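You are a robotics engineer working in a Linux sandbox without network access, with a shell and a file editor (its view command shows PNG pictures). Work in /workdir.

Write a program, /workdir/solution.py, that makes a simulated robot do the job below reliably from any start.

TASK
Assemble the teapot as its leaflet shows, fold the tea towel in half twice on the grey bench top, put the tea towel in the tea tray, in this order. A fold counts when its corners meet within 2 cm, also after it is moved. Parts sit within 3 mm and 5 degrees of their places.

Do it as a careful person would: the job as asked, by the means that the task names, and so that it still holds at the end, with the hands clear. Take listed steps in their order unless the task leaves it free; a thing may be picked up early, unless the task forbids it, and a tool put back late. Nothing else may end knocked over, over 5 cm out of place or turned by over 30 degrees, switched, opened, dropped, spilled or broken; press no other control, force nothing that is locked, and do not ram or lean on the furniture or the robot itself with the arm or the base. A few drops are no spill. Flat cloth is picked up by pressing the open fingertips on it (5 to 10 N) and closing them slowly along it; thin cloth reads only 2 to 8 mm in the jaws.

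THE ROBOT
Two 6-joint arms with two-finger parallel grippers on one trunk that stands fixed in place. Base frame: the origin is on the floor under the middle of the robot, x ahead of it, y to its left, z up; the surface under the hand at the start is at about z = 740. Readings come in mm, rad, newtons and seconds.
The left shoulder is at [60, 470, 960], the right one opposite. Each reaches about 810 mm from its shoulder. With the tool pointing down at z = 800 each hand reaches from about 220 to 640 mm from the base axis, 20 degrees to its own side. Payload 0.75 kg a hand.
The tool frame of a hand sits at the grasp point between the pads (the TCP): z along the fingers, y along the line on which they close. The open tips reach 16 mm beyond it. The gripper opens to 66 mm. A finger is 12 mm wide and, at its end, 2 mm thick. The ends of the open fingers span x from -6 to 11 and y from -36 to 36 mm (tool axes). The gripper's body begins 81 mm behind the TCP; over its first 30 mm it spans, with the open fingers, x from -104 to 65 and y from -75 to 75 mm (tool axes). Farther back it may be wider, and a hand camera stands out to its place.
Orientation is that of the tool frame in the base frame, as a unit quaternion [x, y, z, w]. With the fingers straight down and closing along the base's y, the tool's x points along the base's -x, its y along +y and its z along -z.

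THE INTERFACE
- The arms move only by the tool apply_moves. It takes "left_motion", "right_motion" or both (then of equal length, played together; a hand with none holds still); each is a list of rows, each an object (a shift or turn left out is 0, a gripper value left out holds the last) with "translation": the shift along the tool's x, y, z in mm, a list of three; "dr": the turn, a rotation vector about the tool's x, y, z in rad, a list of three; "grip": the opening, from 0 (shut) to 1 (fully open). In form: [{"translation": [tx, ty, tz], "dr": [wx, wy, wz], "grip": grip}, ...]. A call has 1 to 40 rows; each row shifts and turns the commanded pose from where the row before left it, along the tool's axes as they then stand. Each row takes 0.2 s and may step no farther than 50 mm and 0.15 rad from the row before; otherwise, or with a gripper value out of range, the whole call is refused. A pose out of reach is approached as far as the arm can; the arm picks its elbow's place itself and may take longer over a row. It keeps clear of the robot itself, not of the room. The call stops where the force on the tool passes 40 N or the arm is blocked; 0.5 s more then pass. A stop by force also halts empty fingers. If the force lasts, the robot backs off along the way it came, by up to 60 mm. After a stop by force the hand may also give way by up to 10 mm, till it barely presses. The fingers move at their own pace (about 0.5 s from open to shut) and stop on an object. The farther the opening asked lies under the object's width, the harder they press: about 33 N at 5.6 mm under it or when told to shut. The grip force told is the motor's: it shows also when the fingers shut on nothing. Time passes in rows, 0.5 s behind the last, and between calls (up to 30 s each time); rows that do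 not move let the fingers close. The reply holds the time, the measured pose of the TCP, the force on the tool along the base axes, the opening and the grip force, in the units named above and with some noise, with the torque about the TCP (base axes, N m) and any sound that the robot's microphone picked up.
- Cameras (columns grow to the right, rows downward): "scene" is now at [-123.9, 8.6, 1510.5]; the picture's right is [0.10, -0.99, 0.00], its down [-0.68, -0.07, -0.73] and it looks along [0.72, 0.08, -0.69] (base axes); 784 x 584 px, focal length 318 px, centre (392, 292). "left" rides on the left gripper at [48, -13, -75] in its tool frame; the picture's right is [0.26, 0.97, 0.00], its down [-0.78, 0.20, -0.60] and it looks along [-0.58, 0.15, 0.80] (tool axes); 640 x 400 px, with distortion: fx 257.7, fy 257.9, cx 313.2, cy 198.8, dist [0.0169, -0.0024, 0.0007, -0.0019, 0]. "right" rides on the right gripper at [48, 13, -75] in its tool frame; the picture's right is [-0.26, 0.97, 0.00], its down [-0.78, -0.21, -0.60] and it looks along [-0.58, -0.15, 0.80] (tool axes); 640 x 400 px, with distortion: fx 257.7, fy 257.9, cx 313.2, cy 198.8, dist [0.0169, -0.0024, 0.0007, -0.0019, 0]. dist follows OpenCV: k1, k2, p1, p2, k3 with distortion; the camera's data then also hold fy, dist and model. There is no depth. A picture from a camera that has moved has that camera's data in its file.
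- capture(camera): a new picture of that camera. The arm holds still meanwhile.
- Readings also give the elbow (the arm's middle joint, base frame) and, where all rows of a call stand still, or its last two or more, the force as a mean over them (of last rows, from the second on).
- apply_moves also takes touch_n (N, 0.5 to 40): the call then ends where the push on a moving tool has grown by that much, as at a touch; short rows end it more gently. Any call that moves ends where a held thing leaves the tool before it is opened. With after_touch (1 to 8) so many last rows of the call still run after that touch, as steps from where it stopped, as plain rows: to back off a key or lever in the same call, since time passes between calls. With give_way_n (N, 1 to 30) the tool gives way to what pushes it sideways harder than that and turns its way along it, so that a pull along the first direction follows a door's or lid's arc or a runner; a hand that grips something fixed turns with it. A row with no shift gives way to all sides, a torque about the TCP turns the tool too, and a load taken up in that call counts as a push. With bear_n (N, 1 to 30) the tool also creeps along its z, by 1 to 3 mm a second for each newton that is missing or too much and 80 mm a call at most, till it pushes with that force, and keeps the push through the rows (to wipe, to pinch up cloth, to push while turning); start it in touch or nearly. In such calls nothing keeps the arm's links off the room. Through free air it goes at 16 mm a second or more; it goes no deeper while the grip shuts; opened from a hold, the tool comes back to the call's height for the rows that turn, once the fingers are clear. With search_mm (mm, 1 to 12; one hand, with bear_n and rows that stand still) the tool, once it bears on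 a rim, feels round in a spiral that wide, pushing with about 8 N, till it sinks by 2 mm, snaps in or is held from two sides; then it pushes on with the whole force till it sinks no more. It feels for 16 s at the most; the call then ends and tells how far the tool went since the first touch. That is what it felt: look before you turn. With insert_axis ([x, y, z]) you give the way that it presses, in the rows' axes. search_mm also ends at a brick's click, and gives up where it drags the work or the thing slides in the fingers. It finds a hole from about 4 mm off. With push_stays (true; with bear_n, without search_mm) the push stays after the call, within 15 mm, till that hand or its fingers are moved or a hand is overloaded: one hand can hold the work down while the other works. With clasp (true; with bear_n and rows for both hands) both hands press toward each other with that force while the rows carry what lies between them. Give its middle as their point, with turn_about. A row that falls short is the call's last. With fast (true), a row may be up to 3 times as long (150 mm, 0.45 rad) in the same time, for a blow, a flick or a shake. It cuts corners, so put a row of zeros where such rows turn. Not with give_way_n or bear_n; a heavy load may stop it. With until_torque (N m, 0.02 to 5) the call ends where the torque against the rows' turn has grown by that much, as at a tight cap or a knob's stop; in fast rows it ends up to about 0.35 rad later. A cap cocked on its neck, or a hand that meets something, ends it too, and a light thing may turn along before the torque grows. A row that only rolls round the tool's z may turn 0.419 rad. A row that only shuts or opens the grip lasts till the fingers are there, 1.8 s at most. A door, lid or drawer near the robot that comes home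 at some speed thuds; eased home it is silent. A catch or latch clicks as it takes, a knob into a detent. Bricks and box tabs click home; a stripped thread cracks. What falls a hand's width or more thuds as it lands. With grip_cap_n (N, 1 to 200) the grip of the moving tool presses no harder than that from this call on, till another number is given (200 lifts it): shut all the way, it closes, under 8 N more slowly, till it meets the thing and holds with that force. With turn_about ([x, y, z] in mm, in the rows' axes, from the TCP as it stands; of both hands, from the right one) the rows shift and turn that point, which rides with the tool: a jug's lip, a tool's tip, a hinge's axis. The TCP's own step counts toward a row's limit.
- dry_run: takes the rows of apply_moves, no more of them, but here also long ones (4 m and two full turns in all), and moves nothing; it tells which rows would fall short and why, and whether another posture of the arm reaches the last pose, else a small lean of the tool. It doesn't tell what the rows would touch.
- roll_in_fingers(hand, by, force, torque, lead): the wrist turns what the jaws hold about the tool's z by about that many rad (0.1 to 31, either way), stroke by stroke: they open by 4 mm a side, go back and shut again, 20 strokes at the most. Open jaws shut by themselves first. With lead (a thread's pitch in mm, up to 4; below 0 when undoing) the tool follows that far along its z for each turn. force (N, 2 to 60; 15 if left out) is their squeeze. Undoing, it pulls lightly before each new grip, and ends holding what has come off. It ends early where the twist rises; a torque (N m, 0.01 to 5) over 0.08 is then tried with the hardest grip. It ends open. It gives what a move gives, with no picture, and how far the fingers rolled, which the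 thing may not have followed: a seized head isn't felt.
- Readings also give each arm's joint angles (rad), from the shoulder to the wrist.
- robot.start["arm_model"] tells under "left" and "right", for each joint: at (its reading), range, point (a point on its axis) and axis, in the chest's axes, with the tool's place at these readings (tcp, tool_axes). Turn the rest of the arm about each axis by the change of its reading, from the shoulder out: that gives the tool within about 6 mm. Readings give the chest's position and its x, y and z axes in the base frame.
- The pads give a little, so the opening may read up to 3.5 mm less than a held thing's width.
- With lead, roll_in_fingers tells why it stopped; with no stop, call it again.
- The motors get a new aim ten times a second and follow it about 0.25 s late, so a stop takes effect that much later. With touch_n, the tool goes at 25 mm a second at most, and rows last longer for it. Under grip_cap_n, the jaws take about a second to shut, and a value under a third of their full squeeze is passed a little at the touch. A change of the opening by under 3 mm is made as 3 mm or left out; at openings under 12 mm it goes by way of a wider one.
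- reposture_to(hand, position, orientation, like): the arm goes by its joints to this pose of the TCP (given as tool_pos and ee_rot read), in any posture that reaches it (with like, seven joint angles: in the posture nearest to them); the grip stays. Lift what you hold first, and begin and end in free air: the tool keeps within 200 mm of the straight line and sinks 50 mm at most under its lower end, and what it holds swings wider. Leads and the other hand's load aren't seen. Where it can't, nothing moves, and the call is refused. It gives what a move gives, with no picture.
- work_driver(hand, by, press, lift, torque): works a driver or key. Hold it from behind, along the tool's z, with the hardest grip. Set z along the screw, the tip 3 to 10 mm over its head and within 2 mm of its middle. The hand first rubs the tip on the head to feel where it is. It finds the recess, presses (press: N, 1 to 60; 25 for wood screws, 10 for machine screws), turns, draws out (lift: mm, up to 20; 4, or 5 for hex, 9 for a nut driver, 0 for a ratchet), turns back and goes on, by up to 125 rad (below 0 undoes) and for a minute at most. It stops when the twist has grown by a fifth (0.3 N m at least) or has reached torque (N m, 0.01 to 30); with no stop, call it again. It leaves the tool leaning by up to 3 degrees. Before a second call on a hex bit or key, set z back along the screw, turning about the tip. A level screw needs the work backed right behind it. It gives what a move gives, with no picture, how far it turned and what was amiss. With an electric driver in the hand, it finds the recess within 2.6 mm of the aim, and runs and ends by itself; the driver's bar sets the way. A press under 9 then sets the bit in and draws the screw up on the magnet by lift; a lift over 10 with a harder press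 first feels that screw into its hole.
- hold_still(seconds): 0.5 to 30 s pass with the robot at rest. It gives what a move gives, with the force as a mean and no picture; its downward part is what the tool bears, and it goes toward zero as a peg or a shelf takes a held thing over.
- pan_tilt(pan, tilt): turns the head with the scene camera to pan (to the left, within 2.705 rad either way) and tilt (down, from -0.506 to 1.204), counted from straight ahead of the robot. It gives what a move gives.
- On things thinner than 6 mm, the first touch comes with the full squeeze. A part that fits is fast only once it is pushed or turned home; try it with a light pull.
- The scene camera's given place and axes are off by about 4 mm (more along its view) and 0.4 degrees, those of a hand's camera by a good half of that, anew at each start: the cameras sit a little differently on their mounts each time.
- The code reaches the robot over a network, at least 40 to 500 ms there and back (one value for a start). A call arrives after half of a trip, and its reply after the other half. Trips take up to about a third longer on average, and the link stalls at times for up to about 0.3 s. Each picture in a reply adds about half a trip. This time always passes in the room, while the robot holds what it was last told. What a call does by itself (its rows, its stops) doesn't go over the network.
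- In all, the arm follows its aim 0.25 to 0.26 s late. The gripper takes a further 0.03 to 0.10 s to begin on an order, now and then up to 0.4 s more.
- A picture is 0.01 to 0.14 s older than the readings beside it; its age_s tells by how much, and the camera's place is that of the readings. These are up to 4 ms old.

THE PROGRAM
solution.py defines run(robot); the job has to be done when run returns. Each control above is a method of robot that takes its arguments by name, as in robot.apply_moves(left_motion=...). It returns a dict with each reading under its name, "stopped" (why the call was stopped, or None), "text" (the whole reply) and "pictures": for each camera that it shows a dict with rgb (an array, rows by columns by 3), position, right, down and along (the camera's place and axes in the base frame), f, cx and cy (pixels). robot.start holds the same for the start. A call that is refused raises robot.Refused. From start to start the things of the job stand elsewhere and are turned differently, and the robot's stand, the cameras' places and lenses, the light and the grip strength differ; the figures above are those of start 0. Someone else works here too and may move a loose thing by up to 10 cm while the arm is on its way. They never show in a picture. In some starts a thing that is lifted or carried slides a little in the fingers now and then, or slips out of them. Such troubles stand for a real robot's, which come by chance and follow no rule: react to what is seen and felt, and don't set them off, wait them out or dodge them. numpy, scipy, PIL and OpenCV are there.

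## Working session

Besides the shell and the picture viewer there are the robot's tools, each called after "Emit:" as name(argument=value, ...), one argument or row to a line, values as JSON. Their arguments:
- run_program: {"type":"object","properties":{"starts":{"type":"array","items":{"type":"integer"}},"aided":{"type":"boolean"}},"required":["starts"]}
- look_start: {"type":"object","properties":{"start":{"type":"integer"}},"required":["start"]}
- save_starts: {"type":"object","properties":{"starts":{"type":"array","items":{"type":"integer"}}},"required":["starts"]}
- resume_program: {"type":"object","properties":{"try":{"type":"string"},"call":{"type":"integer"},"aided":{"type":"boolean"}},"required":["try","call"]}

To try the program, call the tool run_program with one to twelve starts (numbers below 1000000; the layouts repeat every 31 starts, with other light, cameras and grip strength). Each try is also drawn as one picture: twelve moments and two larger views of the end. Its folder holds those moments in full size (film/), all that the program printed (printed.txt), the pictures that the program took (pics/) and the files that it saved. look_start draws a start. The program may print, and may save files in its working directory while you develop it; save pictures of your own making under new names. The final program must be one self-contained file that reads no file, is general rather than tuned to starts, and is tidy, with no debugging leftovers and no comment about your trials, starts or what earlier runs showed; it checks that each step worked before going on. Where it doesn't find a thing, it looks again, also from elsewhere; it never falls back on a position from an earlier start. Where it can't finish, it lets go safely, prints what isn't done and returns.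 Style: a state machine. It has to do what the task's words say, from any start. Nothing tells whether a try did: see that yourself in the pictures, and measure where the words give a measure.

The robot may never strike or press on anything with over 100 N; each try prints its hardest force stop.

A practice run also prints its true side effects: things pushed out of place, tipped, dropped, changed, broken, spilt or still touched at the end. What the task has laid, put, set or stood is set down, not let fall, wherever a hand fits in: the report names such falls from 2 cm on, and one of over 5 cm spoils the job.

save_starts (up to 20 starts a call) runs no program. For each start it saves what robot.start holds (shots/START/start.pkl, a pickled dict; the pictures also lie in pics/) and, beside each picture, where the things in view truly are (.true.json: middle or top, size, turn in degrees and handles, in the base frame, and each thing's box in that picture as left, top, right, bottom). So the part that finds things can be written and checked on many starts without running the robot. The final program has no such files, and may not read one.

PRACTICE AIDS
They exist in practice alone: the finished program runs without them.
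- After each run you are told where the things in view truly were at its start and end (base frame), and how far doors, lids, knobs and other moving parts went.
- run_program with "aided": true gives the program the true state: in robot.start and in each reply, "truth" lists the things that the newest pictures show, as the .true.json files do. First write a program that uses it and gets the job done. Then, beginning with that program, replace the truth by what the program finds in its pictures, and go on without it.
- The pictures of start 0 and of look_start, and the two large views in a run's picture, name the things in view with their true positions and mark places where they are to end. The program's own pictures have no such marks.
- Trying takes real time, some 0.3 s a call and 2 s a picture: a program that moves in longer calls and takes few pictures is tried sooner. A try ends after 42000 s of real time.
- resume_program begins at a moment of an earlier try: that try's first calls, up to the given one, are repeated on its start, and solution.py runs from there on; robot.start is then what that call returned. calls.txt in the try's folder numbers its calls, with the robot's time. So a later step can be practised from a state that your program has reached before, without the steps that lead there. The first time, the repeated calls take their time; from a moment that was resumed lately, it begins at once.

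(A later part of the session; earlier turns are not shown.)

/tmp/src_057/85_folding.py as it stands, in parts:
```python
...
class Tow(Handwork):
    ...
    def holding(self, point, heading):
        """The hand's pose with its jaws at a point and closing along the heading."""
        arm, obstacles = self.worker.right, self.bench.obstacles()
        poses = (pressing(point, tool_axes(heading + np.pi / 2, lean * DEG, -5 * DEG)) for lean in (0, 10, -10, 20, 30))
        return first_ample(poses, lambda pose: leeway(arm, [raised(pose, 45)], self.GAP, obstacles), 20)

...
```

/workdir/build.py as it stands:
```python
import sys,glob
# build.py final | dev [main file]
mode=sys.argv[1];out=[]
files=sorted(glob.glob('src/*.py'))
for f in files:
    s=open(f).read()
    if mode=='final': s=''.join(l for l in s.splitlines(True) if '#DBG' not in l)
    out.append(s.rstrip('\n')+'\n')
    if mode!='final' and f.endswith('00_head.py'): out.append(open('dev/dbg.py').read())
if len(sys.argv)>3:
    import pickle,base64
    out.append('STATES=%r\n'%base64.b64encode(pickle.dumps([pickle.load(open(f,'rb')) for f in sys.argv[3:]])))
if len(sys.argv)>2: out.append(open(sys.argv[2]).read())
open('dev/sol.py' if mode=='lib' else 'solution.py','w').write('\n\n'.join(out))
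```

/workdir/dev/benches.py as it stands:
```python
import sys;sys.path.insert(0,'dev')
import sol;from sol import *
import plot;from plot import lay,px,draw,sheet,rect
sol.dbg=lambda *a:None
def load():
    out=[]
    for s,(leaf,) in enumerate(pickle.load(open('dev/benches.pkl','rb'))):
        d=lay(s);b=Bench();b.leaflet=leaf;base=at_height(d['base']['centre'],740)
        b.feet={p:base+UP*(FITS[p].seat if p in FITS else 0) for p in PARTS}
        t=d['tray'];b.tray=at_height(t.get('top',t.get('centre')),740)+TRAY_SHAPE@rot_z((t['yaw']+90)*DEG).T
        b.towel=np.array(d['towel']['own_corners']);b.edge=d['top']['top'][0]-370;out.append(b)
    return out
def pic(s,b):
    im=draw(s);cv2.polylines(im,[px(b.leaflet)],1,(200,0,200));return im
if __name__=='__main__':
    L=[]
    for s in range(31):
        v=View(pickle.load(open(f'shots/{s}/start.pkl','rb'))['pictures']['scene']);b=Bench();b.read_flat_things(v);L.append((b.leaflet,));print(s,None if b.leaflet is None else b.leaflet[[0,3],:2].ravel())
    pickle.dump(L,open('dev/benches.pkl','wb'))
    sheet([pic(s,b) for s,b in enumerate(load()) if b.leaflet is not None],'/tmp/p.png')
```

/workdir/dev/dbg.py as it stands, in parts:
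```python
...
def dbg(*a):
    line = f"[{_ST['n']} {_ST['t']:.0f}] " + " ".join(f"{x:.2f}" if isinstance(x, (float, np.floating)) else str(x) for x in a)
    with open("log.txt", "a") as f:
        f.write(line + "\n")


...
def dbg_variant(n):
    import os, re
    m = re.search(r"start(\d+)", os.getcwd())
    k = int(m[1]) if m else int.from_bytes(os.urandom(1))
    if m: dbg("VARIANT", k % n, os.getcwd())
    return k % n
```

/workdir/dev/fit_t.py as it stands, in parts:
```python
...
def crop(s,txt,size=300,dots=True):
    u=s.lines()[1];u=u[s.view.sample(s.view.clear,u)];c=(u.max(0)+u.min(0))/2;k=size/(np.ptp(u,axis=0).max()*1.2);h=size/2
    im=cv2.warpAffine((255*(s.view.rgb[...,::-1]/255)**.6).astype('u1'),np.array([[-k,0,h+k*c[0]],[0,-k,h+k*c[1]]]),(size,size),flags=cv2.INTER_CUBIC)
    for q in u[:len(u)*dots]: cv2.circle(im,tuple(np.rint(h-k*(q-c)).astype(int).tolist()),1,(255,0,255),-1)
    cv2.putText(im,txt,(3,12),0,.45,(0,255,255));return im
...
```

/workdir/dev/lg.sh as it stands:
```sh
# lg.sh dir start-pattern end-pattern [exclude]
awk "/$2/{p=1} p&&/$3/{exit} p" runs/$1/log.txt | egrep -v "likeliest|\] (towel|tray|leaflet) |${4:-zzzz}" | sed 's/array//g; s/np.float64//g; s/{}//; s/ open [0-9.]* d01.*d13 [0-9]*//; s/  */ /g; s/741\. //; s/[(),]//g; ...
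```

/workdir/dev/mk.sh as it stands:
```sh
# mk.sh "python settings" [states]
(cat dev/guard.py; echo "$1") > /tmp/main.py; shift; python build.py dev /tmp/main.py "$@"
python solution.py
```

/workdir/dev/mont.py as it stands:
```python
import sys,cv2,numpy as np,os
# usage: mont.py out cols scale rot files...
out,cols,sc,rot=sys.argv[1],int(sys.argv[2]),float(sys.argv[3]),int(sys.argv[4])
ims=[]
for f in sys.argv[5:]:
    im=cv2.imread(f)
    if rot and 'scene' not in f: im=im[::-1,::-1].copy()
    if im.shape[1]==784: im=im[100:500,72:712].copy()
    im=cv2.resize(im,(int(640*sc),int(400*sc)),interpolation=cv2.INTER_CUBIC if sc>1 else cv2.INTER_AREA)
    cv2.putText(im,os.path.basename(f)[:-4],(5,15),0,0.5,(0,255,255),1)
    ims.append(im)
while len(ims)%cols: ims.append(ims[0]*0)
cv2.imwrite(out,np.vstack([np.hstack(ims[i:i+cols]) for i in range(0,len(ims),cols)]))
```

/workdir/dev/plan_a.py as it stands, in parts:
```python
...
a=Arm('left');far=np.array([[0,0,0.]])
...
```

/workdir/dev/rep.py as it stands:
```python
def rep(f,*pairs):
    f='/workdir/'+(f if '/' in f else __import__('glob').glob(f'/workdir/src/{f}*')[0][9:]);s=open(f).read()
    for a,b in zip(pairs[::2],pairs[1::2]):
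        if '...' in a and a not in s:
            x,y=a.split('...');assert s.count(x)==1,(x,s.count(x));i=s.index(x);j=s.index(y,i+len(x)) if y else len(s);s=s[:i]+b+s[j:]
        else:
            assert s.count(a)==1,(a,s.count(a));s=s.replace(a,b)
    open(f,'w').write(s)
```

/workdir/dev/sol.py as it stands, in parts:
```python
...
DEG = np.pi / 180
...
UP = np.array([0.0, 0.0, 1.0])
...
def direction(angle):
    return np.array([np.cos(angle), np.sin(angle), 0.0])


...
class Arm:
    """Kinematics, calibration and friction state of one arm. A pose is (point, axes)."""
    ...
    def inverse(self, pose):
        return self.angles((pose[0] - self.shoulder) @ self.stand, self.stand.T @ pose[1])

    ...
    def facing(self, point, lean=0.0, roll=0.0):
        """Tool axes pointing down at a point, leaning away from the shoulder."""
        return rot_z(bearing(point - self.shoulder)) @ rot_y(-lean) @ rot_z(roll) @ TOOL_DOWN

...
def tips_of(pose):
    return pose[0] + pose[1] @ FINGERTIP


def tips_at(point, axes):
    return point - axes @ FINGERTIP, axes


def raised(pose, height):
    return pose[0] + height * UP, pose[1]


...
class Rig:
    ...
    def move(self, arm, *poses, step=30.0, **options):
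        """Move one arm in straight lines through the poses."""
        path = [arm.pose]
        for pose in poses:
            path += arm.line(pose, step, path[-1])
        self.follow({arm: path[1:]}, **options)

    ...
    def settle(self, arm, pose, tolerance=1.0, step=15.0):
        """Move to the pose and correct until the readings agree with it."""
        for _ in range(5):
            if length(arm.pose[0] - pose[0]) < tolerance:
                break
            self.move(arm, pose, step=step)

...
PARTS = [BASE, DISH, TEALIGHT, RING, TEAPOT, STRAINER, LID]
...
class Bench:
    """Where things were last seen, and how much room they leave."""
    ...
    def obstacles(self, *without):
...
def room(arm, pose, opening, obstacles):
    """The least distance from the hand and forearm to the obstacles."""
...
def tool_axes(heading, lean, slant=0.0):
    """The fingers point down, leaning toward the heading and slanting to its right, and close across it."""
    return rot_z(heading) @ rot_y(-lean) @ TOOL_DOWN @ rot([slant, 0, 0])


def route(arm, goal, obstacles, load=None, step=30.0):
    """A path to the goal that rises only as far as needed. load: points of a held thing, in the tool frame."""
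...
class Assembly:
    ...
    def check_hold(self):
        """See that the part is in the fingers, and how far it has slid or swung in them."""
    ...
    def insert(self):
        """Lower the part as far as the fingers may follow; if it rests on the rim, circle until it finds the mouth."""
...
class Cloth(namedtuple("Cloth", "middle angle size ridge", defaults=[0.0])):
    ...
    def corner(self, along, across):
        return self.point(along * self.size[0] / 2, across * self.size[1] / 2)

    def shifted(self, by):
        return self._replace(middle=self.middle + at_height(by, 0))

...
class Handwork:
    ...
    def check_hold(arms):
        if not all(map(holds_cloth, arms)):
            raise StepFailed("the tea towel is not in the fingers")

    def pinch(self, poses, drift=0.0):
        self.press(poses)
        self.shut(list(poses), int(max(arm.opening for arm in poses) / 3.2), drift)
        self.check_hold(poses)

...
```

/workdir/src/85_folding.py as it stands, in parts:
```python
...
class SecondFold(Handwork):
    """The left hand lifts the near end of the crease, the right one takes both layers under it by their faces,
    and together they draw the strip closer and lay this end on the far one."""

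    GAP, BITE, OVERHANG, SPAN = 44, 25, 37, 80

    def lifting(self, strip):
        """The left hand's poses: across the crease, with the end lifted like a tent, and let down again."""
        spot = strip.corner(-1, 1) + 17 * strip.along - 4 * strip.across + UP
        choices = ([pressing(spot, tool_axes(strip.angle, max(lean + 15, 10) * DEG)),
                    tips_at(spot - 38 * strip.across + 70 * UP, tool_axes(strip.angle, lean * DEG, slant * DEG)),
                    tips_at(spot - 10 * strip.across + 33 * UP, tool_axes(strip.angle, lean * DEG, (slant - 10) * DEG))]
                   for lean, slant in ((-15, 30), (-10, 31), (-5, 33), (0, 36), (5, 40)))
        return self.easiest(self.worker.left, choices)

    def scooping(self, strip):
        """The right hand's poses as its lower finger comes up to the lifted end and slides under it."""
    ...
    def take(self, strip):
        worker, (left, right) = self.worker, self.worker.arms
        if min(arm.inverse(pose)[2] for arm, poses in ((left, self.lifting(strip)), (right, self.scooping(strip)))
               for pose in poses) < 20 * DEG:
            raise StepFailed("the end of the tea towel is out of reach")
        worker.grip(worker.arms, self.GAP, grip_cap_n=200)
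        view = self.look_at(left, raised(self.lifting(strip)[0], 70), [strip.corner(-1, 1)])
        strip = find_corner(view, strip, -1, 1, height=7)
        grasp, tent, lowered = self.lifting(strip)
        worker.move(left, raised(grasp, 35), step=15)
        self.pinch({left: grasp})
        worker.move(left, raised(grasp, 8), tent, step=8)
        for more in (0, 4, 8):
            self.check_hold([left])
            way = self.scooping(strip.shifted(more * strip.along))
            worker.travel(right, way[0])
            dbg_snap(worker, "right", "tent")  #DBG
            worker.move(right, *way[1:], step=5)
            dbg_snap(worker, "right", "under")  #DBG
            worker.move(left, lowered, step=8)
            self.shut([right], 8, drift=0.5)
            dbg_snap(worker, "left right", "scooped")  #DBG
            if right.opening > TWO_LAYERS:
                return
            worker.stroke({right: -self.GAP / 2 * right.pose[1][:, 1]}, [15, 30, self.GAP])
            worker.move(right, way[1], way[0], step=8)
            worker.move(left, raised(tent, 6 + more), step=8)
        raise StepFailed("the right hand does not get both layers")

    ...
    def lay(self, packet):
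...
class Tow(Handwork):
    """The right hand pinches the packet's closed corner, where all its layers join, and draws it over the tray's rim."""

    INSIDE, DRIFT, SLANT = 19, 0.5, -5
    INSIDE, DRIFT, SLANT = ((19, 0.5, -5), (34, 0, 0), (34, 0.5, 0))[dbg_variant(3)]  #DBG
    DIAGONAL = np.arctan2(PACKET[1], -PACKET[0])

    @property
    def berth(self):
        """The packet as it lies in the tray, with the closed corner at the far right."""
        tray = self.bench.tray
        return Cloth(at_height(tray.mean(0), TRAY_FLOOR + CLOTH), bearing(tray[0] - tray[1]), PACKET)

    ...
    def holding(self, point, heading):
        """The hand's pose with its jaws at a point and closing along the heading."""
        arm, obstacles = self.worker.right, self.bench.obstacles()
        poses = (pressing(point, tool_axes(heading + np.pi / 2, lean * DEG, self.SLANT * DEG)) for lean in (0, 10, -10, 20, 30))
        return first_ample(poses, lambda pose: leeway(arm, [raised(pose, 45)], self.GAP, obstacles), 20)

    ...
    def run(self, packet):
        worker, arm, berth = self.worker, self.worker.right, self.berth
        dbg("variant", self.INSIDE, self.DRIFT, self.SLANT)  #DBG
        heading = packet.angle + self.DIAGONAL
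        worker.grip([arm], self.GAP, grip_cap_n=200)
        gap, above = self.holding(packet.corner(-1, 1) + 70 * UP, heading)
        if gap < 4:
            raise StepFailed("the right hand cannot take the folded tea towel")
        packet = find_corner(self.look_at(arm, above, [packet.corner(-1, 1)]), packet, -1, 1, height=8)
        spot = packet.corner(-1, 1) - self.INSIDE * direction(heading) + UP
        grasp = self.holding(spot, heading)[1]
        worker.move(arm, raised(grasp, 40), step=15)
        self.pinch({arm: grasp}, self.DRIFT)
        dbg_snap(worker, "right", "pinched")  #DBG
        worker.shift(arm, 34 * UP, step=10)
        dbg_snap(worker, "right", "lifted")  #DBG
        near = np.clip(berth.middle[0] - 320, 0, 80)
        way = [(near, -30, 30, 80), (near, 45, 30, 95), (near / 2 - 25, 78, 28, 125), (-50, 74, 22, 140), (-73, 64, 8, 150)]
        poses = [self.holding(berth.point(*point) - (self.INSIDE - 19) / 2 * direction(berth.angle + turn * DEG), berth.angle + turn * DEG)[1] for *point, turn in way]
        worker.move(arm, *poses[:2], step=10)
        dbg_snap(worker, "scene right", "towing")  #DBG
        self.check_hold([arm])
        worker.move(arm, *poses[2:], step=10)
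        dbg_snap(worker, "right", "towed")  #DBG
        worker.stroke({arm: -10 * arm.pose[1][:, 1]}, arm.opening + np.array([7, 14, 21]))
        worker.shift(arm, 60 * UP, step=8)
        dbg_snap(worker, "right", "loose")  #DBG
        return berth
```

```bash
cd /workdir && grep -n "touch\|handle\|cal " runs/058_start68/log.txt | cut -c1-400; grep -c . runs/058_start68/log.txt; cat dev/plan_a.py | head -40; python - <<'E'
from PIL import Image
im=Image.open('/workdir/runs/058_start68/film/02_130s.png').crop((140,140,300,260)).resize((960,720),Image.LANCZOS);im.save('/tmp/a.png')
E
```

```text
12:[39 94] touch left [320.  -43.2 741. ] [ 1.3 -3.2 -0.6] [-1.7  6.5 10.7]
14:[47 109] touch left [590.  526.8 740. ] [ 0.4 -1.6  0.2] [-6.8 -0.6 10.2]
15:[56 125] touch left [290.  226.8 741. ] [ 2.8 -2.   0.6] [-3.2  3.5 11.6]
53:[101 218] touch left [320.  -41.2 741. ] [ 2.9 -2.7  0.2] [-3.5  5.5 10.9]
62:[108 232] touch left [590.  438.8 740. ] [-2.3  0.6 -0.3] [-11.2   0.3  10.4]
71:[116 246] touch left [290.  228.8 741. ] [-1.4  0.8  0.1] [-3.   3.3 11.1]
80:[124 259] touch left [440.  108.8 741. ] [ 3.  -2.5 -0.1] [-3.1  3.9  8.3]
93:[135 283] touch right [320.   48.8 741. ] [3.3 3.5 1. ] [-2.3 -5.9 10.7]
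105:[144 299] touch right [ 590.  -401.2  740. ] [ 2.5  2.  -0.5] [-8.2 -1.9 10. ]
116:[153 313] touch right [ 560.  -191.2  740. ] [ 5.4  1.5 -0.2] [-5.7 -3.3  9.2]
127:[162 327] touch right [440.  -71.2 741. ] [3.7 0.7 0.5] [-0.9 -1.2 10.3]
131:[164 334] cal [(array([ 0.2,  0.4, -0.6, -0.4,  1.5, -2.3]), array([ 2.8, -0.2, -0.9]), array([ 0. , -0.3,  0. ])), (array([-0.4, -0.1,  0. ,  1.3,  0.6, -1.3]), array([ 2.5, -0.2, -1.6]), array([-0. , -0.2,  0. ]))] [ 0.  -0.   0.  -0.   0.1 -0.  -0.  -0. ]
135:[164 334] handle -96.00 [('warmer base', array([426.2, 329.4])), ('candle dish', array([567.5, 147.1])), ('tealight', array([ 711.3, -345.6])), ('warmer ring', array([437.3, 463.1])), ('teapot', array([266.7, 406.7])), ('strainer', array([553.3, 310.4])), ('lid', array([ 692.7, -156.9]))]
716
from benches import *
import copy
for s,b in enumerate(load()):
    d=lay(s);b.feet={p:at_height(d[p.name.split()[-1]]['centre'],740) for p in PARTS};b.handle=d['teapot']['yaw']*DEG
    class W: pass
    w=W();w.left,w.right=w.arms=Arm('left'),Arm('right');w.bench=b;A=Assembly(w);out=[]
    try:
        while len(A.built)<7:
            A.plan();l=round(np.arccos(-A.axes[0][2,2])/DEG)
            out.append(f"{A.part.name.split()[-1][:4]}{A.arm.side[0].upper()}{l}"+('>' if A.goal is not None else '')+(f"({length((b.feet[A.part]-A.arm.shoulder)[:2]):.0f})" if l>=40 else ''))
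            if A.part is TEAPOT: b.handle+=bearing(A.axes[1][:, 0]) - bearing(A.axes[0][:, 0])
            if A.goal is None: b.feet[A.part]=A.seat;A.built.append(A.part)
            else: b.feet[A.part]=A.goal
    except StepFailed as e: out.append(str(e).upper())
    print(s,*out)
a=Arm('left');far=np.array([[0,0,0.]])
for r in range(690,750,8): print(r,[round(l/DEG) for l in LEANS if best_hold(a,DISH,np.array([60+r,470,740.]),l,far)[1] is not None])
```

View /tmp/a.png

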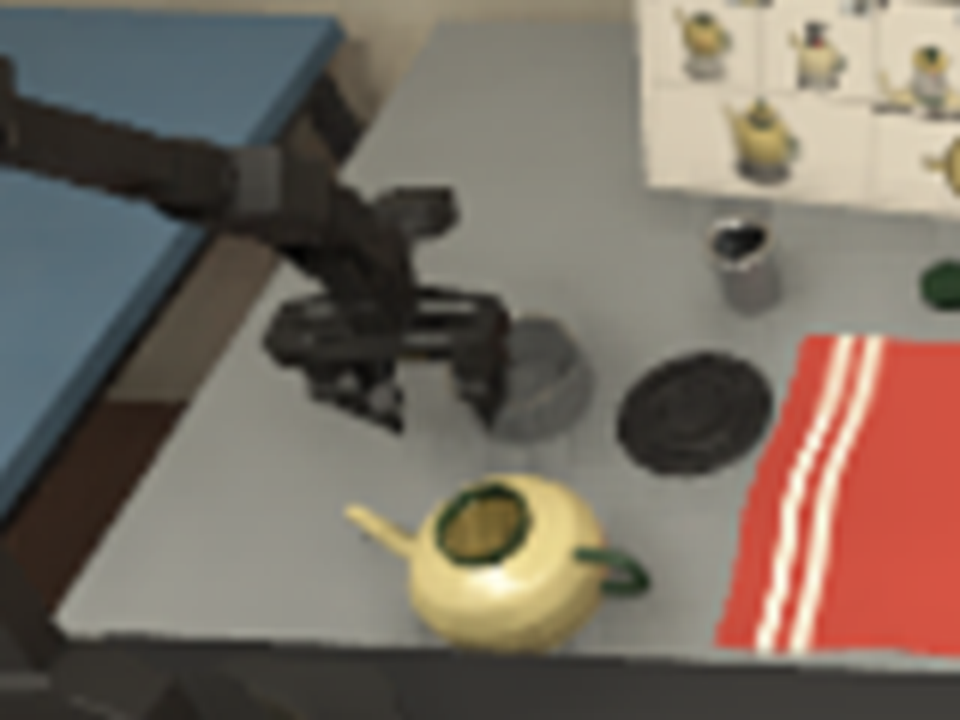

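```bash
cd /workdir && python build.py lib >/dev/null; cat dev/benches.py | head -30; cd dev; cat > /tmp/t.py <<'E'
import sys;sys.path.insert(0,'/workdir/dev')
from benches import *
import pickle
d=lay(6);print({k:(v.get('centre'),v.get('yaw')) for k,v in d.items()})
f=open('/workdir/runs/058_start68/views.pkl','rb');v=pickle.load(f);print(v['n'],{k:(x.get('centre'),x.get('yaw')) for k,x in v['truth'].items()})
s=pickle.load(open('/workdir/runs/058_start68/state164.pkl','rb'))
b=Bench();b.feet={p:s['feet'][p.name] for p in PARTS};vars(b).update(s['rest'])
a=Arm('left');ob=b.obstacles()
sp=np.array([290,226.8,741]);a.joints=a.inverse(raised(tips_at(sp,a.facing(sp)),30))
for y in (526.8,):
  for x in (320,350,380):
    g=np.array([x,y,740.]);goal=raised(tips_at(g,a.facing(g)),30)
    print(x,y,room(a,raised(goal,-30),66,ob),cKDTree(ob[:,:2]).query(g[:2])[0])
    for p in route(a,goal,ob,None,35): print(tips_of(p).round(),(a.inverse(p)/DEG).round(),round(room(a,p,66,ob)))
E
python /tmp/t.py
```

```text
import sys;sys.path.insert(0,'dev')
import sol;from sol import *
import plot;from plot import lay,px,draw,sheet,rect
sol.dbg=lambda *a:None
def load():
    out=[]
    for s,(leaf,) in enumerate(pickle.load(open('dev/benches.pkl','rb'))):
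        d=lay(s);b=Bench();b.leaflet=leaf;base=at_height(d['base']['centre'],740)
        b.feet={p:base+UP*(FITS[p].seat if p in FITS else 0) for p in PARTS}
        t=d['tray'];b.tray=at_height(t.get('top',t.get('centre')),740)+TRAY_SHAPE@rot_z((t['yaw']+90)*DEG).T
        b.towel=np.array(d['towel']['own_corners']);b.edge=d['top']['top'][0]-370;out.append(b)
    return out
def pic(s,b):
    im=draw(s);cv2.polylines(im,[px(b.leaflet)],1,(200,0,200));return im
if __name__=='__main__':
    L=[]
    for s in range(31):
        v=View(pickle.load(open(f'shots/{s}/start.pkl','rb'))['pictures']['scene']);b=Bench();b.read_flat_things(v);L.append((b.leaflet,));print(s,None if b.leaflet is None else b.leaflet[[0,3],:2].ravel())
    pickle.dump(L,open('dev/benches.pkl','wb'))
    sheet([pic(s,b) for s,b in enumerate(load()) if b.leaflet is not None],'/tmp/p.png')
{}
167 {'base': ([426.0, 329.0, 746.0], -95.0), 'dish': ([567.0, 147.0, 746.0], -4.0), 'tealight': ([711.0, -345.0, 748.0], -1.0), 'ring': ([437.0, 463.0, 762.0], 116.0), 'teapot': ([267.0, 407.0, 786.0], -97.0), 'strainer': ([553.0, 311.0, 773.0], 21.0), 'lid': ([692.0, -156.0, 756.0], 58.0), 'towel': ([366.0, 67.0, 741.0], None), 'top': (None, -90.0), 'tray': (None, -93.0), 'teatray': ([354.0, -297.0, 749.0], -93.0), 'leaflet': ([756.0, 219.0, 873.0], -95.0)}
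320 526.8 0.0 46.59543145682443
[293. 260. 786.] [-42.  25. 116.   0.  38.  -2.] 47
[295. 277. 808.] [-39.  20. 118.   0.  42.  -3.] 44
[296. 294. 831.] [-37.  16. 118.   0.  46.  -3.] 41
[300. 327. 846.] [-31.  11. 121.   0.  48.  -4.] 33
[303. 360. 846.] [-24.   9. 123.   0.  48.  -4.] 19
[306. 394. 860.] [-17.   5. 124.   0.  51.  -3.] 33
[310. 427. 860.] [-10.   4. 125.   0.  51.  -2.] 29
[313. 460. 860.] [ -2.   4. 125.   0.  51.  -1.] 30
[316. 493. 860.] [  5.   5. 124.   0.  51.  -1.] 45
[320. 527. 830.] [ 12.  11. 124.   0.  44.  -0.] 44
[320. 527. 800.] [ 12.  16. 126.   0.  38.   0.] 34
[320. 527. 770.] [ 12.  22. 127.   0.  31.   0.] 18
350 526.8 1.922345627707415 59.42584840331474
[297. 260. 771.] [-42.  28. 116.   0.  36.  -1.] 40
[300. 277. 801.] [-39.  22. 117.   0.  41.  -2.] 45
[303. 294. 831.] [-36.  16. 117.   0.  46.  -2.] 44
[310. 327. 831.] [-30.  15. 120.   0.  46.  -2.] 27
[316. 360. 831.] [-23.  13. 122.   0.  45.  -2.] 22
[323. 394. 830.] [-16.  12. 123.   0.  45.  -2.] 24
[330. 427. 830.] [ -9.  12. 123.   0.  45.  -1.] 19
[336. 460. 830.] [ -2.  13. 122.   0.  45.  -0.] 25
[343. 493. 830.] [  5.  14. 121.   0.  45.   0.] 39
[347. 510. 808.] [  8.  18. 121.   0.  41.   0.] 35
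[350. 527. 785.] [ 11.  23. 120.   0.  37.   0.] 22
[350. 527. 770.] [ 11.  26. 121.   0.  34.   0.] 14
380 526.8 0.0 37.922121596605805
[299. 257. 771.] [-42.  29. 115.   0.  36.  -1.] 41
[308. 287. 786.] [-36.  25. 118.   0.  38.  -1.] 34
[317. 317. 816.] [-31.  18. 118.   0.  43.  -1.] 28
[326. 347. 816.] [-25.  18. 120.   0.  43.  -1.] 18
[335. 377. 816.] [-19.  17. 120.   0.  43.  -0.] 19
[344. 407. 815.] [-13.  17. 120.   0.  43.   0.] 18
[353. 437. 815.] [ -6.  18. 119.   0.  43.   0.] 22
[362. 467. 815.] [ -1.  19. 118.   0.  43.   1.] 36
[371. 497. 815.] [  5.  20. 115.   0.  44.   1.] 30
[380. 527. 815.] [ 10.  22. 113.   0.  45.   0.] 30
[380. 527. 770.] [ 10.  29. 114.   0.  37.  -0.] 1
```

```bash
cd /workdir && cat dev/sc.py; python dev/sc.py runs/058_start* | cut -c1-250; python dev/tw3.py runs/058_start* | cut -c1-330
```

```text
import sys,re,glob,numpy as np
# scoop geometry in the strip's frame, relative to the left tips at the tent
for d in sys.argv[1:]:
    L=open(d+'/log.txt').read().split('\n');seen=None
    for l in L:
        m=re.search(r'\] SEE \[.*?\] (\S+)',l)
        if m: ang=np.radians((float(m[1])+90)%180-90);R=np.array([[np.cos(ang),-np.sin(ang),0],[np.sin(ang),np.cos(ang),0],[0,0,1]])
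        m=re.search(r'corner -1 -1 (\S+) \[(.*?)\]',l)
        if m: seen=np.array(m[2].split(),float);mer=m[1]
        m=re.match(r'\[(\d+) \d+\] (tent|under|scooped) .*?TRUE (\[\[.*?\]\]) top (\S+)',l)
        if m:
            c=np.array(eval(m[3]),float);t=[np.array(eval(x)) for x in re.findall(r'array\((\[.*?\])\)',l)]
            f=lambda p:str(((p-o)@R).round().astype(int).tolist()).replace(' ','')
            if m[2]=='tent': o=np.r_[t[0][:2],740];s=f"{d[5:].replace('start','')} Lz{t[0][2]-740:.0f} c{f(c[2])}{f(c[3])} seen{f(seen)[:-3] if seen is not None else ''}]"
            elif m[2]=='under': s+=f" under{f(t[1])}"
            else: print(s,f"shut{f(t[1])} c{f(c[2])}{f(c[3])} span {np.linalg.norm(t[0]-t[1]):.0f}",re.findall(r'\), ([\d.]+)\)',l)[-1])
058_62 Lz77 c[-28,-91,2][-21,-96,5] seen[-207,175] under[10,-61,16] shut[-2,-54,20] c[-24,-84,27][-16,-89,30] span 82 2.5
058_66 Lz68 c[-25,-95,1][-19,-99,3] seen[-225,42] under[12,-68,17] shut[-2,-61,15] c[-22,-89,22][-16,-92,23] span 87 2.6
058_67 Lz67 c[-23,-94,1][-17,-99,4] seen[-235,58] under[12,-63,17] shut[1,-58,14] c[-20,-86,22][-15,-90,23] span 86 2.7
058_68 Lz64 c[-23,-94,1][-18,-99,5] seen[-264,72] under[13,-70,17] shut[0,-61,18] c[-23,-87,1][-12,-89,28] span 84 1.4
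058_68 Lz76 c[-27,-87,1][-22,-93,3] seen[-266,79] under[17,-63,18] shut[3,-55,17] c[-17,-78,29][-11,-81,33] span 83 3.0
058_69 Lz67 c[-25,-91,1][-21,-94,4] seen[-202,53] under[10,-64,16] shut[-1,-55,16] c[-22,-82,26][-16,-86,29] span 82 2.7
058_73 Lz66 c[-28,-96,1][-22,-100,3] seen[-266,196] under[13,-65,17] shut[-2,-56,19] c[-23,-85,28][-17,-89,30] span 82 2.5
058_74 Lz73 c[-30,-97,1][-24,-97,3] seen[-209,87] under[13,-66,18] shut[-1,-57,20] c[-21,-89,32][-14,-91,33] span 84 2.6
058_76 Lz66 c[-22,-96,1][-16,-100,5] seen[-161,32] under[9,-62,18] shut[-4,-53,18] c[-19,-88,18][-12,-94,19] span 79 2.5
058_77 Lz64 c[-19,-94,1][-14,-96,5] seen[-262,67] under[17,-62,21] shut[3,-55,20] c[-20,-86,1][-14,-89,4] span 84 0.0
058_77 Lz77 c[-26,-85,1][-20,-88,2] seen[-265,71] under[15,-61,20] shut[3,-52,20] c[-2,-77,10][-15,-78,36] span 83 3.0
058_78 Lz78 c[-28,-88,1][-22,-90,3] seen[-220,34] under[7,-62,17] shut[-4,-54,14] c[-21,-81,22][-17,-85,23] span 85 2.5
058_82 Lz65 c[-22,-94,1][-16,-99,5] seen[-234,24] under[14,-67,18] shut[1,-60,16] c[-15,-85,24][-10,-90,26] span 84 2.5
058_90 Lz77 c[-31,-89,2][-25,-92,3] seen[-266,97] under[11,-60,19] shut[-4,-51,21] c[-25,-80,29][-18,-84,32] span 79 2.6
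058_start62 pre[[5,-1],[14,-6],[13,-6]] w4.8 pinche[[0,-1],[0,0],[-2,3]]113 lifted[[0,-1],[1,1],[-7,4]]112 towing[[-1,1],[-16,28],[-30,31]]110 towed[[-1,3],[-15,30],[-30,33]]171 loose[[-1,3],[-13,29],[-28,33]]172 see[[-1,3],[-13,29],[-28,33]] =33
058_start66 pre[[9,0],[18,3],[14,4]] w3.8 pinche[[-1,0],[-1,1],[-1,3]]109 lifted[[0,1],[0,2],[-3,3]]109 towing[[-4,2],[-11,10],[-15,9]]116 towed[[-3,2],[-7,12],[-15,14]]163 loose[[-2,2],[-6,12],[-12,13]]164 see[[-2,2],[-6,12],[-12,13]] =19
058_start67 pre[[3,-3],[18,-3],[15,-2]] w8.4 pinche[[0,0],[0,0],[-1,0]]105 lifted[[0,0],[0,2],[-12,2]]105 towing[[-1,1],[-19,27],[-35,27]]111 towed[[0,6],[-16,33],[-32,32]]166 loose[[0,6],[-15,32],[-31,31]]167 see[[0,6],[-15,32],[-31,31]] =37
058_start68 pre[[6,0],[18,-2],[17,1]] w2.5 pinche[[0,0],[1,3],[-3,2]]109 lifted[[0,0],[1,3],[-6,2]]108 towing[[-2,0],[-21,30],[-38,25]]113 towed[[-2,4],[-18,29],[-35,25]]163 loose[[-2,4],[-17,28],[-33,23]]164 see[[-2,4],[-17,28],[-33,23]] =32
058_start69 pre[[3,-3],[16,-6],[12,-5]] w4.4 pinche[[0,1],[1,5],[0,6]]116 lifted[[0,1],[0,6],[-2,7]]115 towing[[-2,4],[-3,11],[-9,11]]121 towed[[-2,5],[-1,10],[-8,12]]178 loose[[-1,4],[-1,9],[-7,10]]179 see[[-1,4],[-1,9],[-7,10]] =15
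058_start73 pre[[4,-4],[13,-9],[10,-7]] w2.9 pinche[[1,0],[3,7],[-6,9]]111 lifted[[1,0],[2,7],[-12,8]]111 towing[[-2,2],[-15,30],[-30,29]]112 towed[[-1,4],[-12,36],[-28,36]]151 loose[[-1,4],[-11,36],[-26,36]]152 see[[-1,4],[-11,36],[-26,36]] =34
058_start74 pre[[6,-2],[19,-2],[15,0]] w2.9 pinche[[-1,0],[-1,2],[-6,1]]119 lifted[[-1,1],[-1,3],[-10,3]]117 towing[[-3,1],[-19,41],[-30,39]]122 towed[[-2,4],[-16,41],[-27,39]]176 loose[[-2,4],[-14,41],[-25,40]]177 see[[-2,4],[-14,41],[-25,40]] =43
058_start76 pre[[7,0],[11,-8],[0,-7]] w3.2 pinche[[1,0],[2,4],[-2,6]]112 lifted[[1,0],[1,4],[-4,7]]112 towing[[-1,0],[-11,31],[-19,32]]112 towed[[-1,1],[-11,35],[-20,36]]173 loose[[-1,1],[-10,35],[-18,36]]174 see[[-1,1],[-10,35],[-18,36]] =36
058_start77 pre[[8,0],[23,4],[16,10]] w5.4 pinche[[0,0],[0,1],[0,-1]]118 lifted[[0,0],[1,2],[-5,0]]116 towing[[-2,-2],[-17,44],[-31,39]]121 towed[[-4,2],[-16,48],[-35,44]]163 loose[[-3,1],[-15,48],[-33,45]]164 see[[-3,1],[-15,48],[-33,45]] =58
058_start78 pre[[6,0],[21,0],[12,0]] w2.8 pinche[[-1,0],[0,6],[0,7]]103 lifted[[0,0],[0,6],[0,7]]102 towing[[-3,1],[-3,9],[-4,9]]107 towed[[-1,2],[2,6],[1,7]]153 loose[[-1,2],[2,6],[1,7]]155 see[[-1,2],[2,6],[1,7]] =23
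058_start82 pre[[6,-1],[20,1],[15,2]] w3.0 pinche[[1,0],[0,0],[-2,1]]110 lifted[[1,0],[-5,5],[-8,4]]110 towing[[-2,1],[-22,29],[-28,28]]117 towed[[-1,4],[-19,31],[-24,30]]174 loose[[-2,4],[-20,31],[-24,30]]174 see[[-2,4],[-20,31],[-24,30]] =34
058_start90 pre[[6,-2],[17,-8],[14,-5]] w3.1 pinche[[0,0],[2,6],[-1,7]]127 lifted[[-1,-1],[1,6],[-2,7]]126 towing[[-3,1],[-5,12],[-12,10]]125 towed[[-2,2],[-2,12],[-8,13]]174 loose[[-2,2],[-3,13],[-8,12]]176 see[[-2,2],[-3,13],[-8,12]] =15
```

```bash
cd /workdir && ls runs/058_start77/s*{tent,under,scooped}*; python dev/mont.py /tmp/a.png 3 0.8 0 runs/058_start77/s*right_{tent,under,scooped}.png runs/058_start68/s*right_{tent,under,scooped}.png; W=230 sh dev/lg.sh 058_start77 "STATE take_end" "STATE fold_again"; grep "cal " runs/058_start77/log.txt | cut -c1-330
```

```text
runs/058_start77/s438_right_tent.png
runs/058_start77/s440_right_under.png
runs/058_start77/s444_left_scooped.png
runs/058_start77/s445_right_scooped.png
runs/058_start77/s450_right_tent.png
runs/058_start77/s452_right_under.png
runs/058_start77/s456_left_scooped.png
runs/058_start77/s457_right_scooped.png
422 STATE take_end
426 corner -1 1 0.91 [423 75.6 ] moved [-2.9 6. ] 0.00 true-seen []
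433 pressed [[ 1.4 -0.3 -0.2] [-2.8 2.9 9.9]]
435 shut [2.4] TRUE [[668 -283 743] [663 -278 741] [352 -25 741] [355 -31 746]] top 758 sides [394 115 407 140] 
436 off {'left': [-0.2 3.6 -8.4]}
438 tent TRUE [[665 -273 743] [660 -268 741] [339 -27 741] [342 -32 745]] top 820 sides [392 129 408 140] [[411 36.  803] 2.4 [345 7.6 800] 44.4]
440 under TRUE [[665 -273 743] [660 -268 741] [339 -27 741] [346 -32 743]] top 820 sides [392 129 408 140] [[411 36.  803] 2.4 [387 -24.1 760] 44.4]
443 shut [0.0] TRUE [[665 -273 743] [660 -268 741] [343 -20 741] [346 -26 744]] top 792 sides [384 130 409 140] 
445 scooped TRUE [[665 -273 743] [660 -268 741] [343 -20 741] [346 -26 744]] top 792 sides [384 130 409 140] [[429 56.8 775] 2.4 [380 -9.3 760] 0.0]
450 tent TRUE [[663 -272 743] [658 -268 741] [340 -21 741] [343 -27 742]] top 833 sides [390 132 409 139] [[412  30.7 817] 2.4 [347 4.5 802] 43.5]
452 under TRUE [[663 -272 743] [658 -268 741] [357 -32 741] [348 -42 751]] top 833 sides [390 133 390 139] [[412  30.7 817] 2.4 [387 -26.7 760] 43.5]
455 shut [3.0] TRUE [[655 -272 743] [649 -267 741] [364 -29 750] [353 -22 776]] top 795 sides [379 113 393 139] 
457 scooped TRUE [[655 -272 743] [649 -267 741] [364 -29 750] [353 -22 776]] top 795 sides [379 113 393 139] [[428 54.4 778] 2.4 [382 -12.6 760] 3.0]
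[105 228] cal [(array([-0.2,  0.4, -0.7,  0.3,  0.2,  1.6]), array([-1.8,  0.4,  0.2]), array([0.1, 0. , 0. ])), (array([-0.6,  0.5, -0.3,  1.9,  0.6,  0. ]), array([ 1.1, -0.5, -0.5]), array([-0.1, -0.5,  0. ]))] [-0.1 -0.   0.2  0.   0.1  0.  -0.1  0. ]
```

View /tmp/a.png

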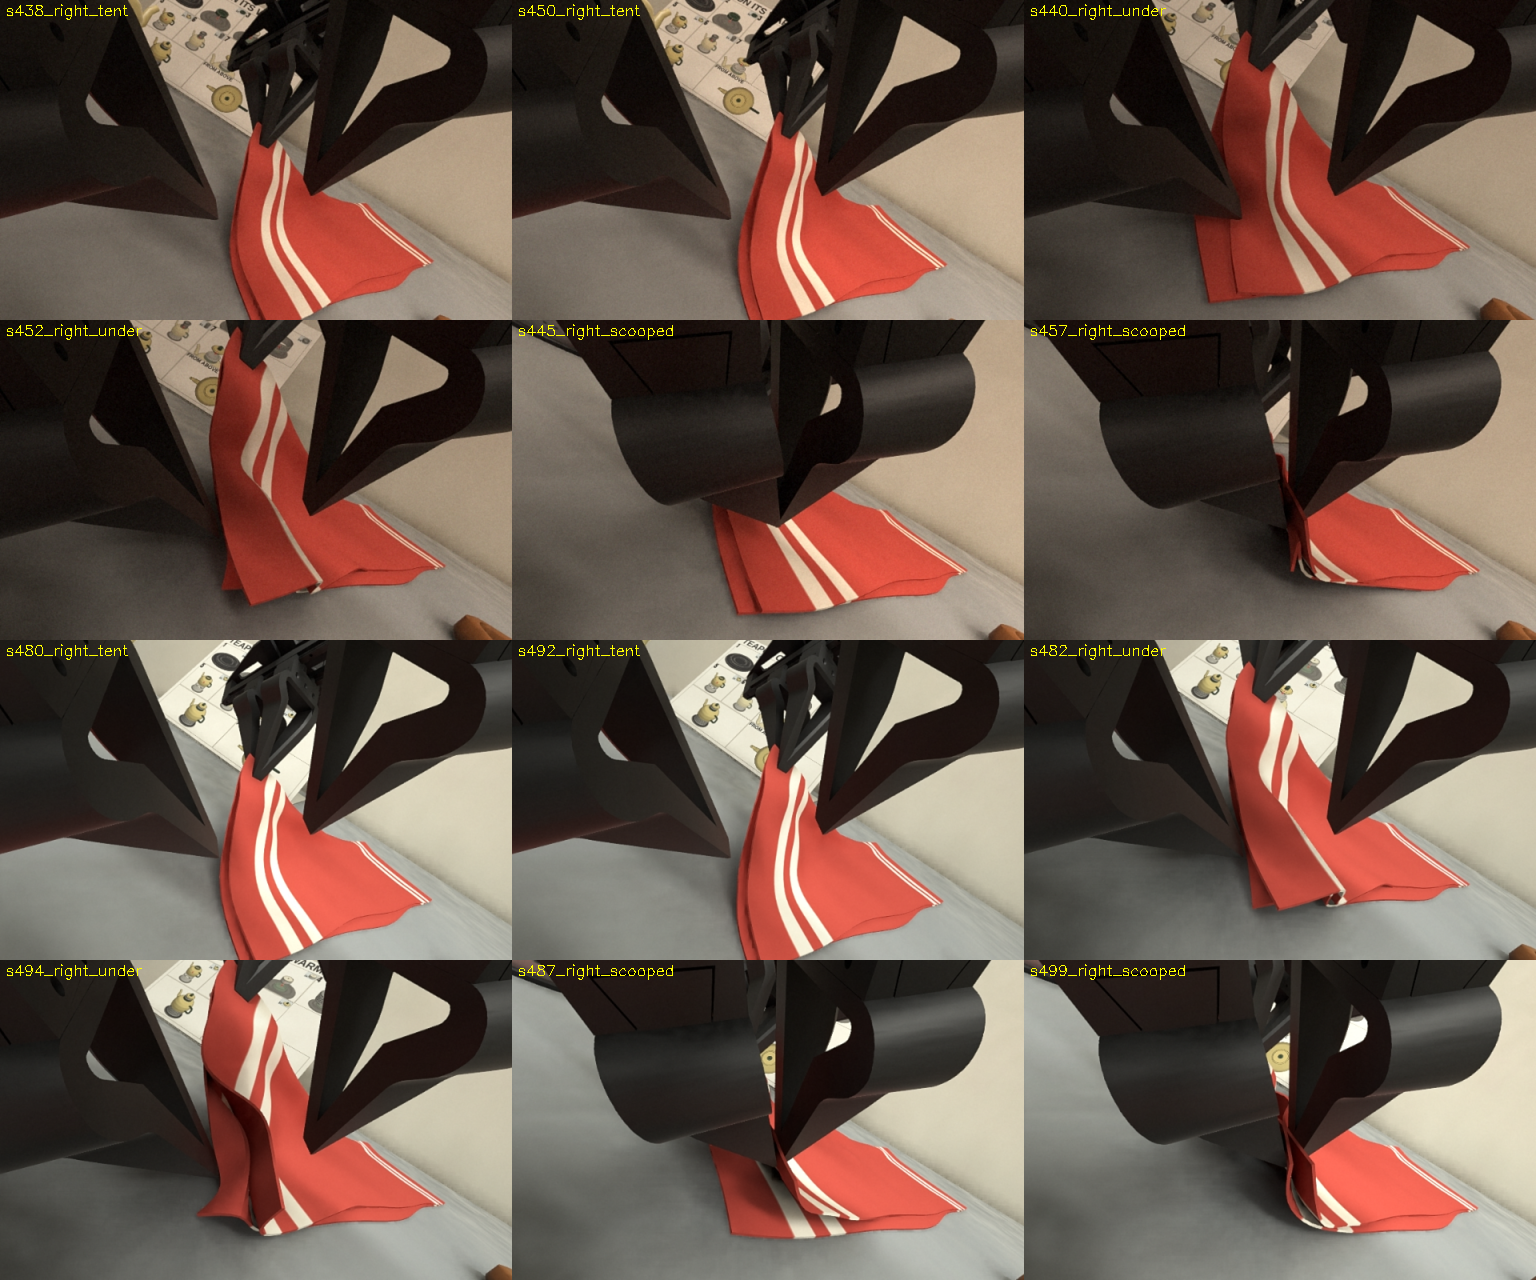

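```bash
cd /workdir && cat > /tmp/e.py <<'E'
import sys;sys.path.insert(0,'/workdir/dev')
from rep import rep
rep('85',
'GAP, BITE, OVERHANG, SPAN = 44, 25, 37, 80','GAP, BITE, OVERHANG, SPAN = 44, 34, 35, 80',
'tips_at(spot - 38 * strip.across + 70 * UP,','tips_at(spot - 38 * strip.across + 72 * UP,',
'''        worker.move(left, raised(grasp, 8), tent, step=8)
        for more in (0, 4, 8):
            self.check_hold([left])
            way = self.scooping(strip.shifted(more * strip.along))
''','''        worker.move(left, raised(grasp, 8), tent, step=8)
        for aside in (0, 6, 11):
            worker.settle(left, raised(tent, aside / 2), tolerance=3, step=8)
            self.check_hold([left])
            way = self.scooping(strip.shifted(aside * strip.across))
''',
'''            worker.move(left, raised(tent, 6 + more), step=8)
''','',
'''    INSIDE, DRIFT, SLANT = 19, 0.5, -5
...    DIAGONAL''','''    GAP = (48, 38, 30)[dbg_variant(3)]
''',
'tool_axes(heading + np.pi / 2, lean * DEG, self.SLANT * DEG)) for lean in (0, 10, -10, 20, 30))','tool_axes(heading + np.pi / 2, lean * DEG, -5 * DEG)) for lean in (0, 10, -10, 20, 30))',
'dbg("variant", self.INSIDE, self.DRIFT, self.SLANT)','dbg("variant", self.GAP)',
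'spot = packet.corner(-1, 1) - self.INSIDE * direction(heading) + UP','spot = packet.corner(-1, 1) - (self.GAP / 2 - 5) * direction(heading) + UP',
'self.pinch({arm: grasp}, self.DRIFT)','self.pinch({arm: grasp}, drift=0.5)',
'- (self.INSIDE - 19) / 2 * direction','+ (48 - self.GAP) * 0.8 * direction')
rep('85','    GAP = (48, 38, 30)[dbg_variant(3)]\n    DIAGONAL','    GAP = (48, 38, 30)[dbg_variant(3)]\n    DIAGONAL')
E
python /tmp/e.py; sed -n '/^class Tow/,/berth/p' src/85_folding.py; sh dev/mk.sh ""; cat dev/guard.py
```

```text
class Tow(Handwork):
    """The right hand pinches the packet's closed corner, where all its layers join, and draws it over the tray's rim."""

    GAP = (48, 38, 30)[dbg_variant(3)]
    DIAGONAL = np.arctan2(PACKET[1], -PACKET[0])

    @property
    def berth(self):
_follow=Rig.follow
def follow(self,paths,*a,**k):
    L,R=self.arms;n=len(next(iter(paths.values())));P={x:paths.get(x,[x.pose]*n) for x in self.arms}
    if len(self.bench.feet)==7 and self.bench.feet[LID][2]>800:
        g=[min(room(L,l,L.opening,hand_points(r,R.opening)),room(R,r,R.opening,hand_points(l,L.opening))) for l,r in zip(P[L],P[R]) if length(l[0]-r[0])<330]
        ob=self.bench.obstacles();o=min(room(x,p,x.opening,ob) for x in paths for p in paths[x])
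        bad=[(x.side,i,x.inverse(p)/DEG) for x in paths for i,p in enumerate(paths[x]) if not x.reaches(p)]
        if g and min(g)<15 or o<10 or bad: dbg('   close',min(g+[99]),'obst',o,bad[-1:])
    r=_follow(self,paths,*a,**k)
    e={x.side:x.pose[0]-p[-1][0] for x,p in paths.items() if length(x.pose[0]-p[-1][0])>7 and p[-1][0][2]<1040}
    if e and not r: dbg('   off',e)
    return r
Rig.follow=follow
```

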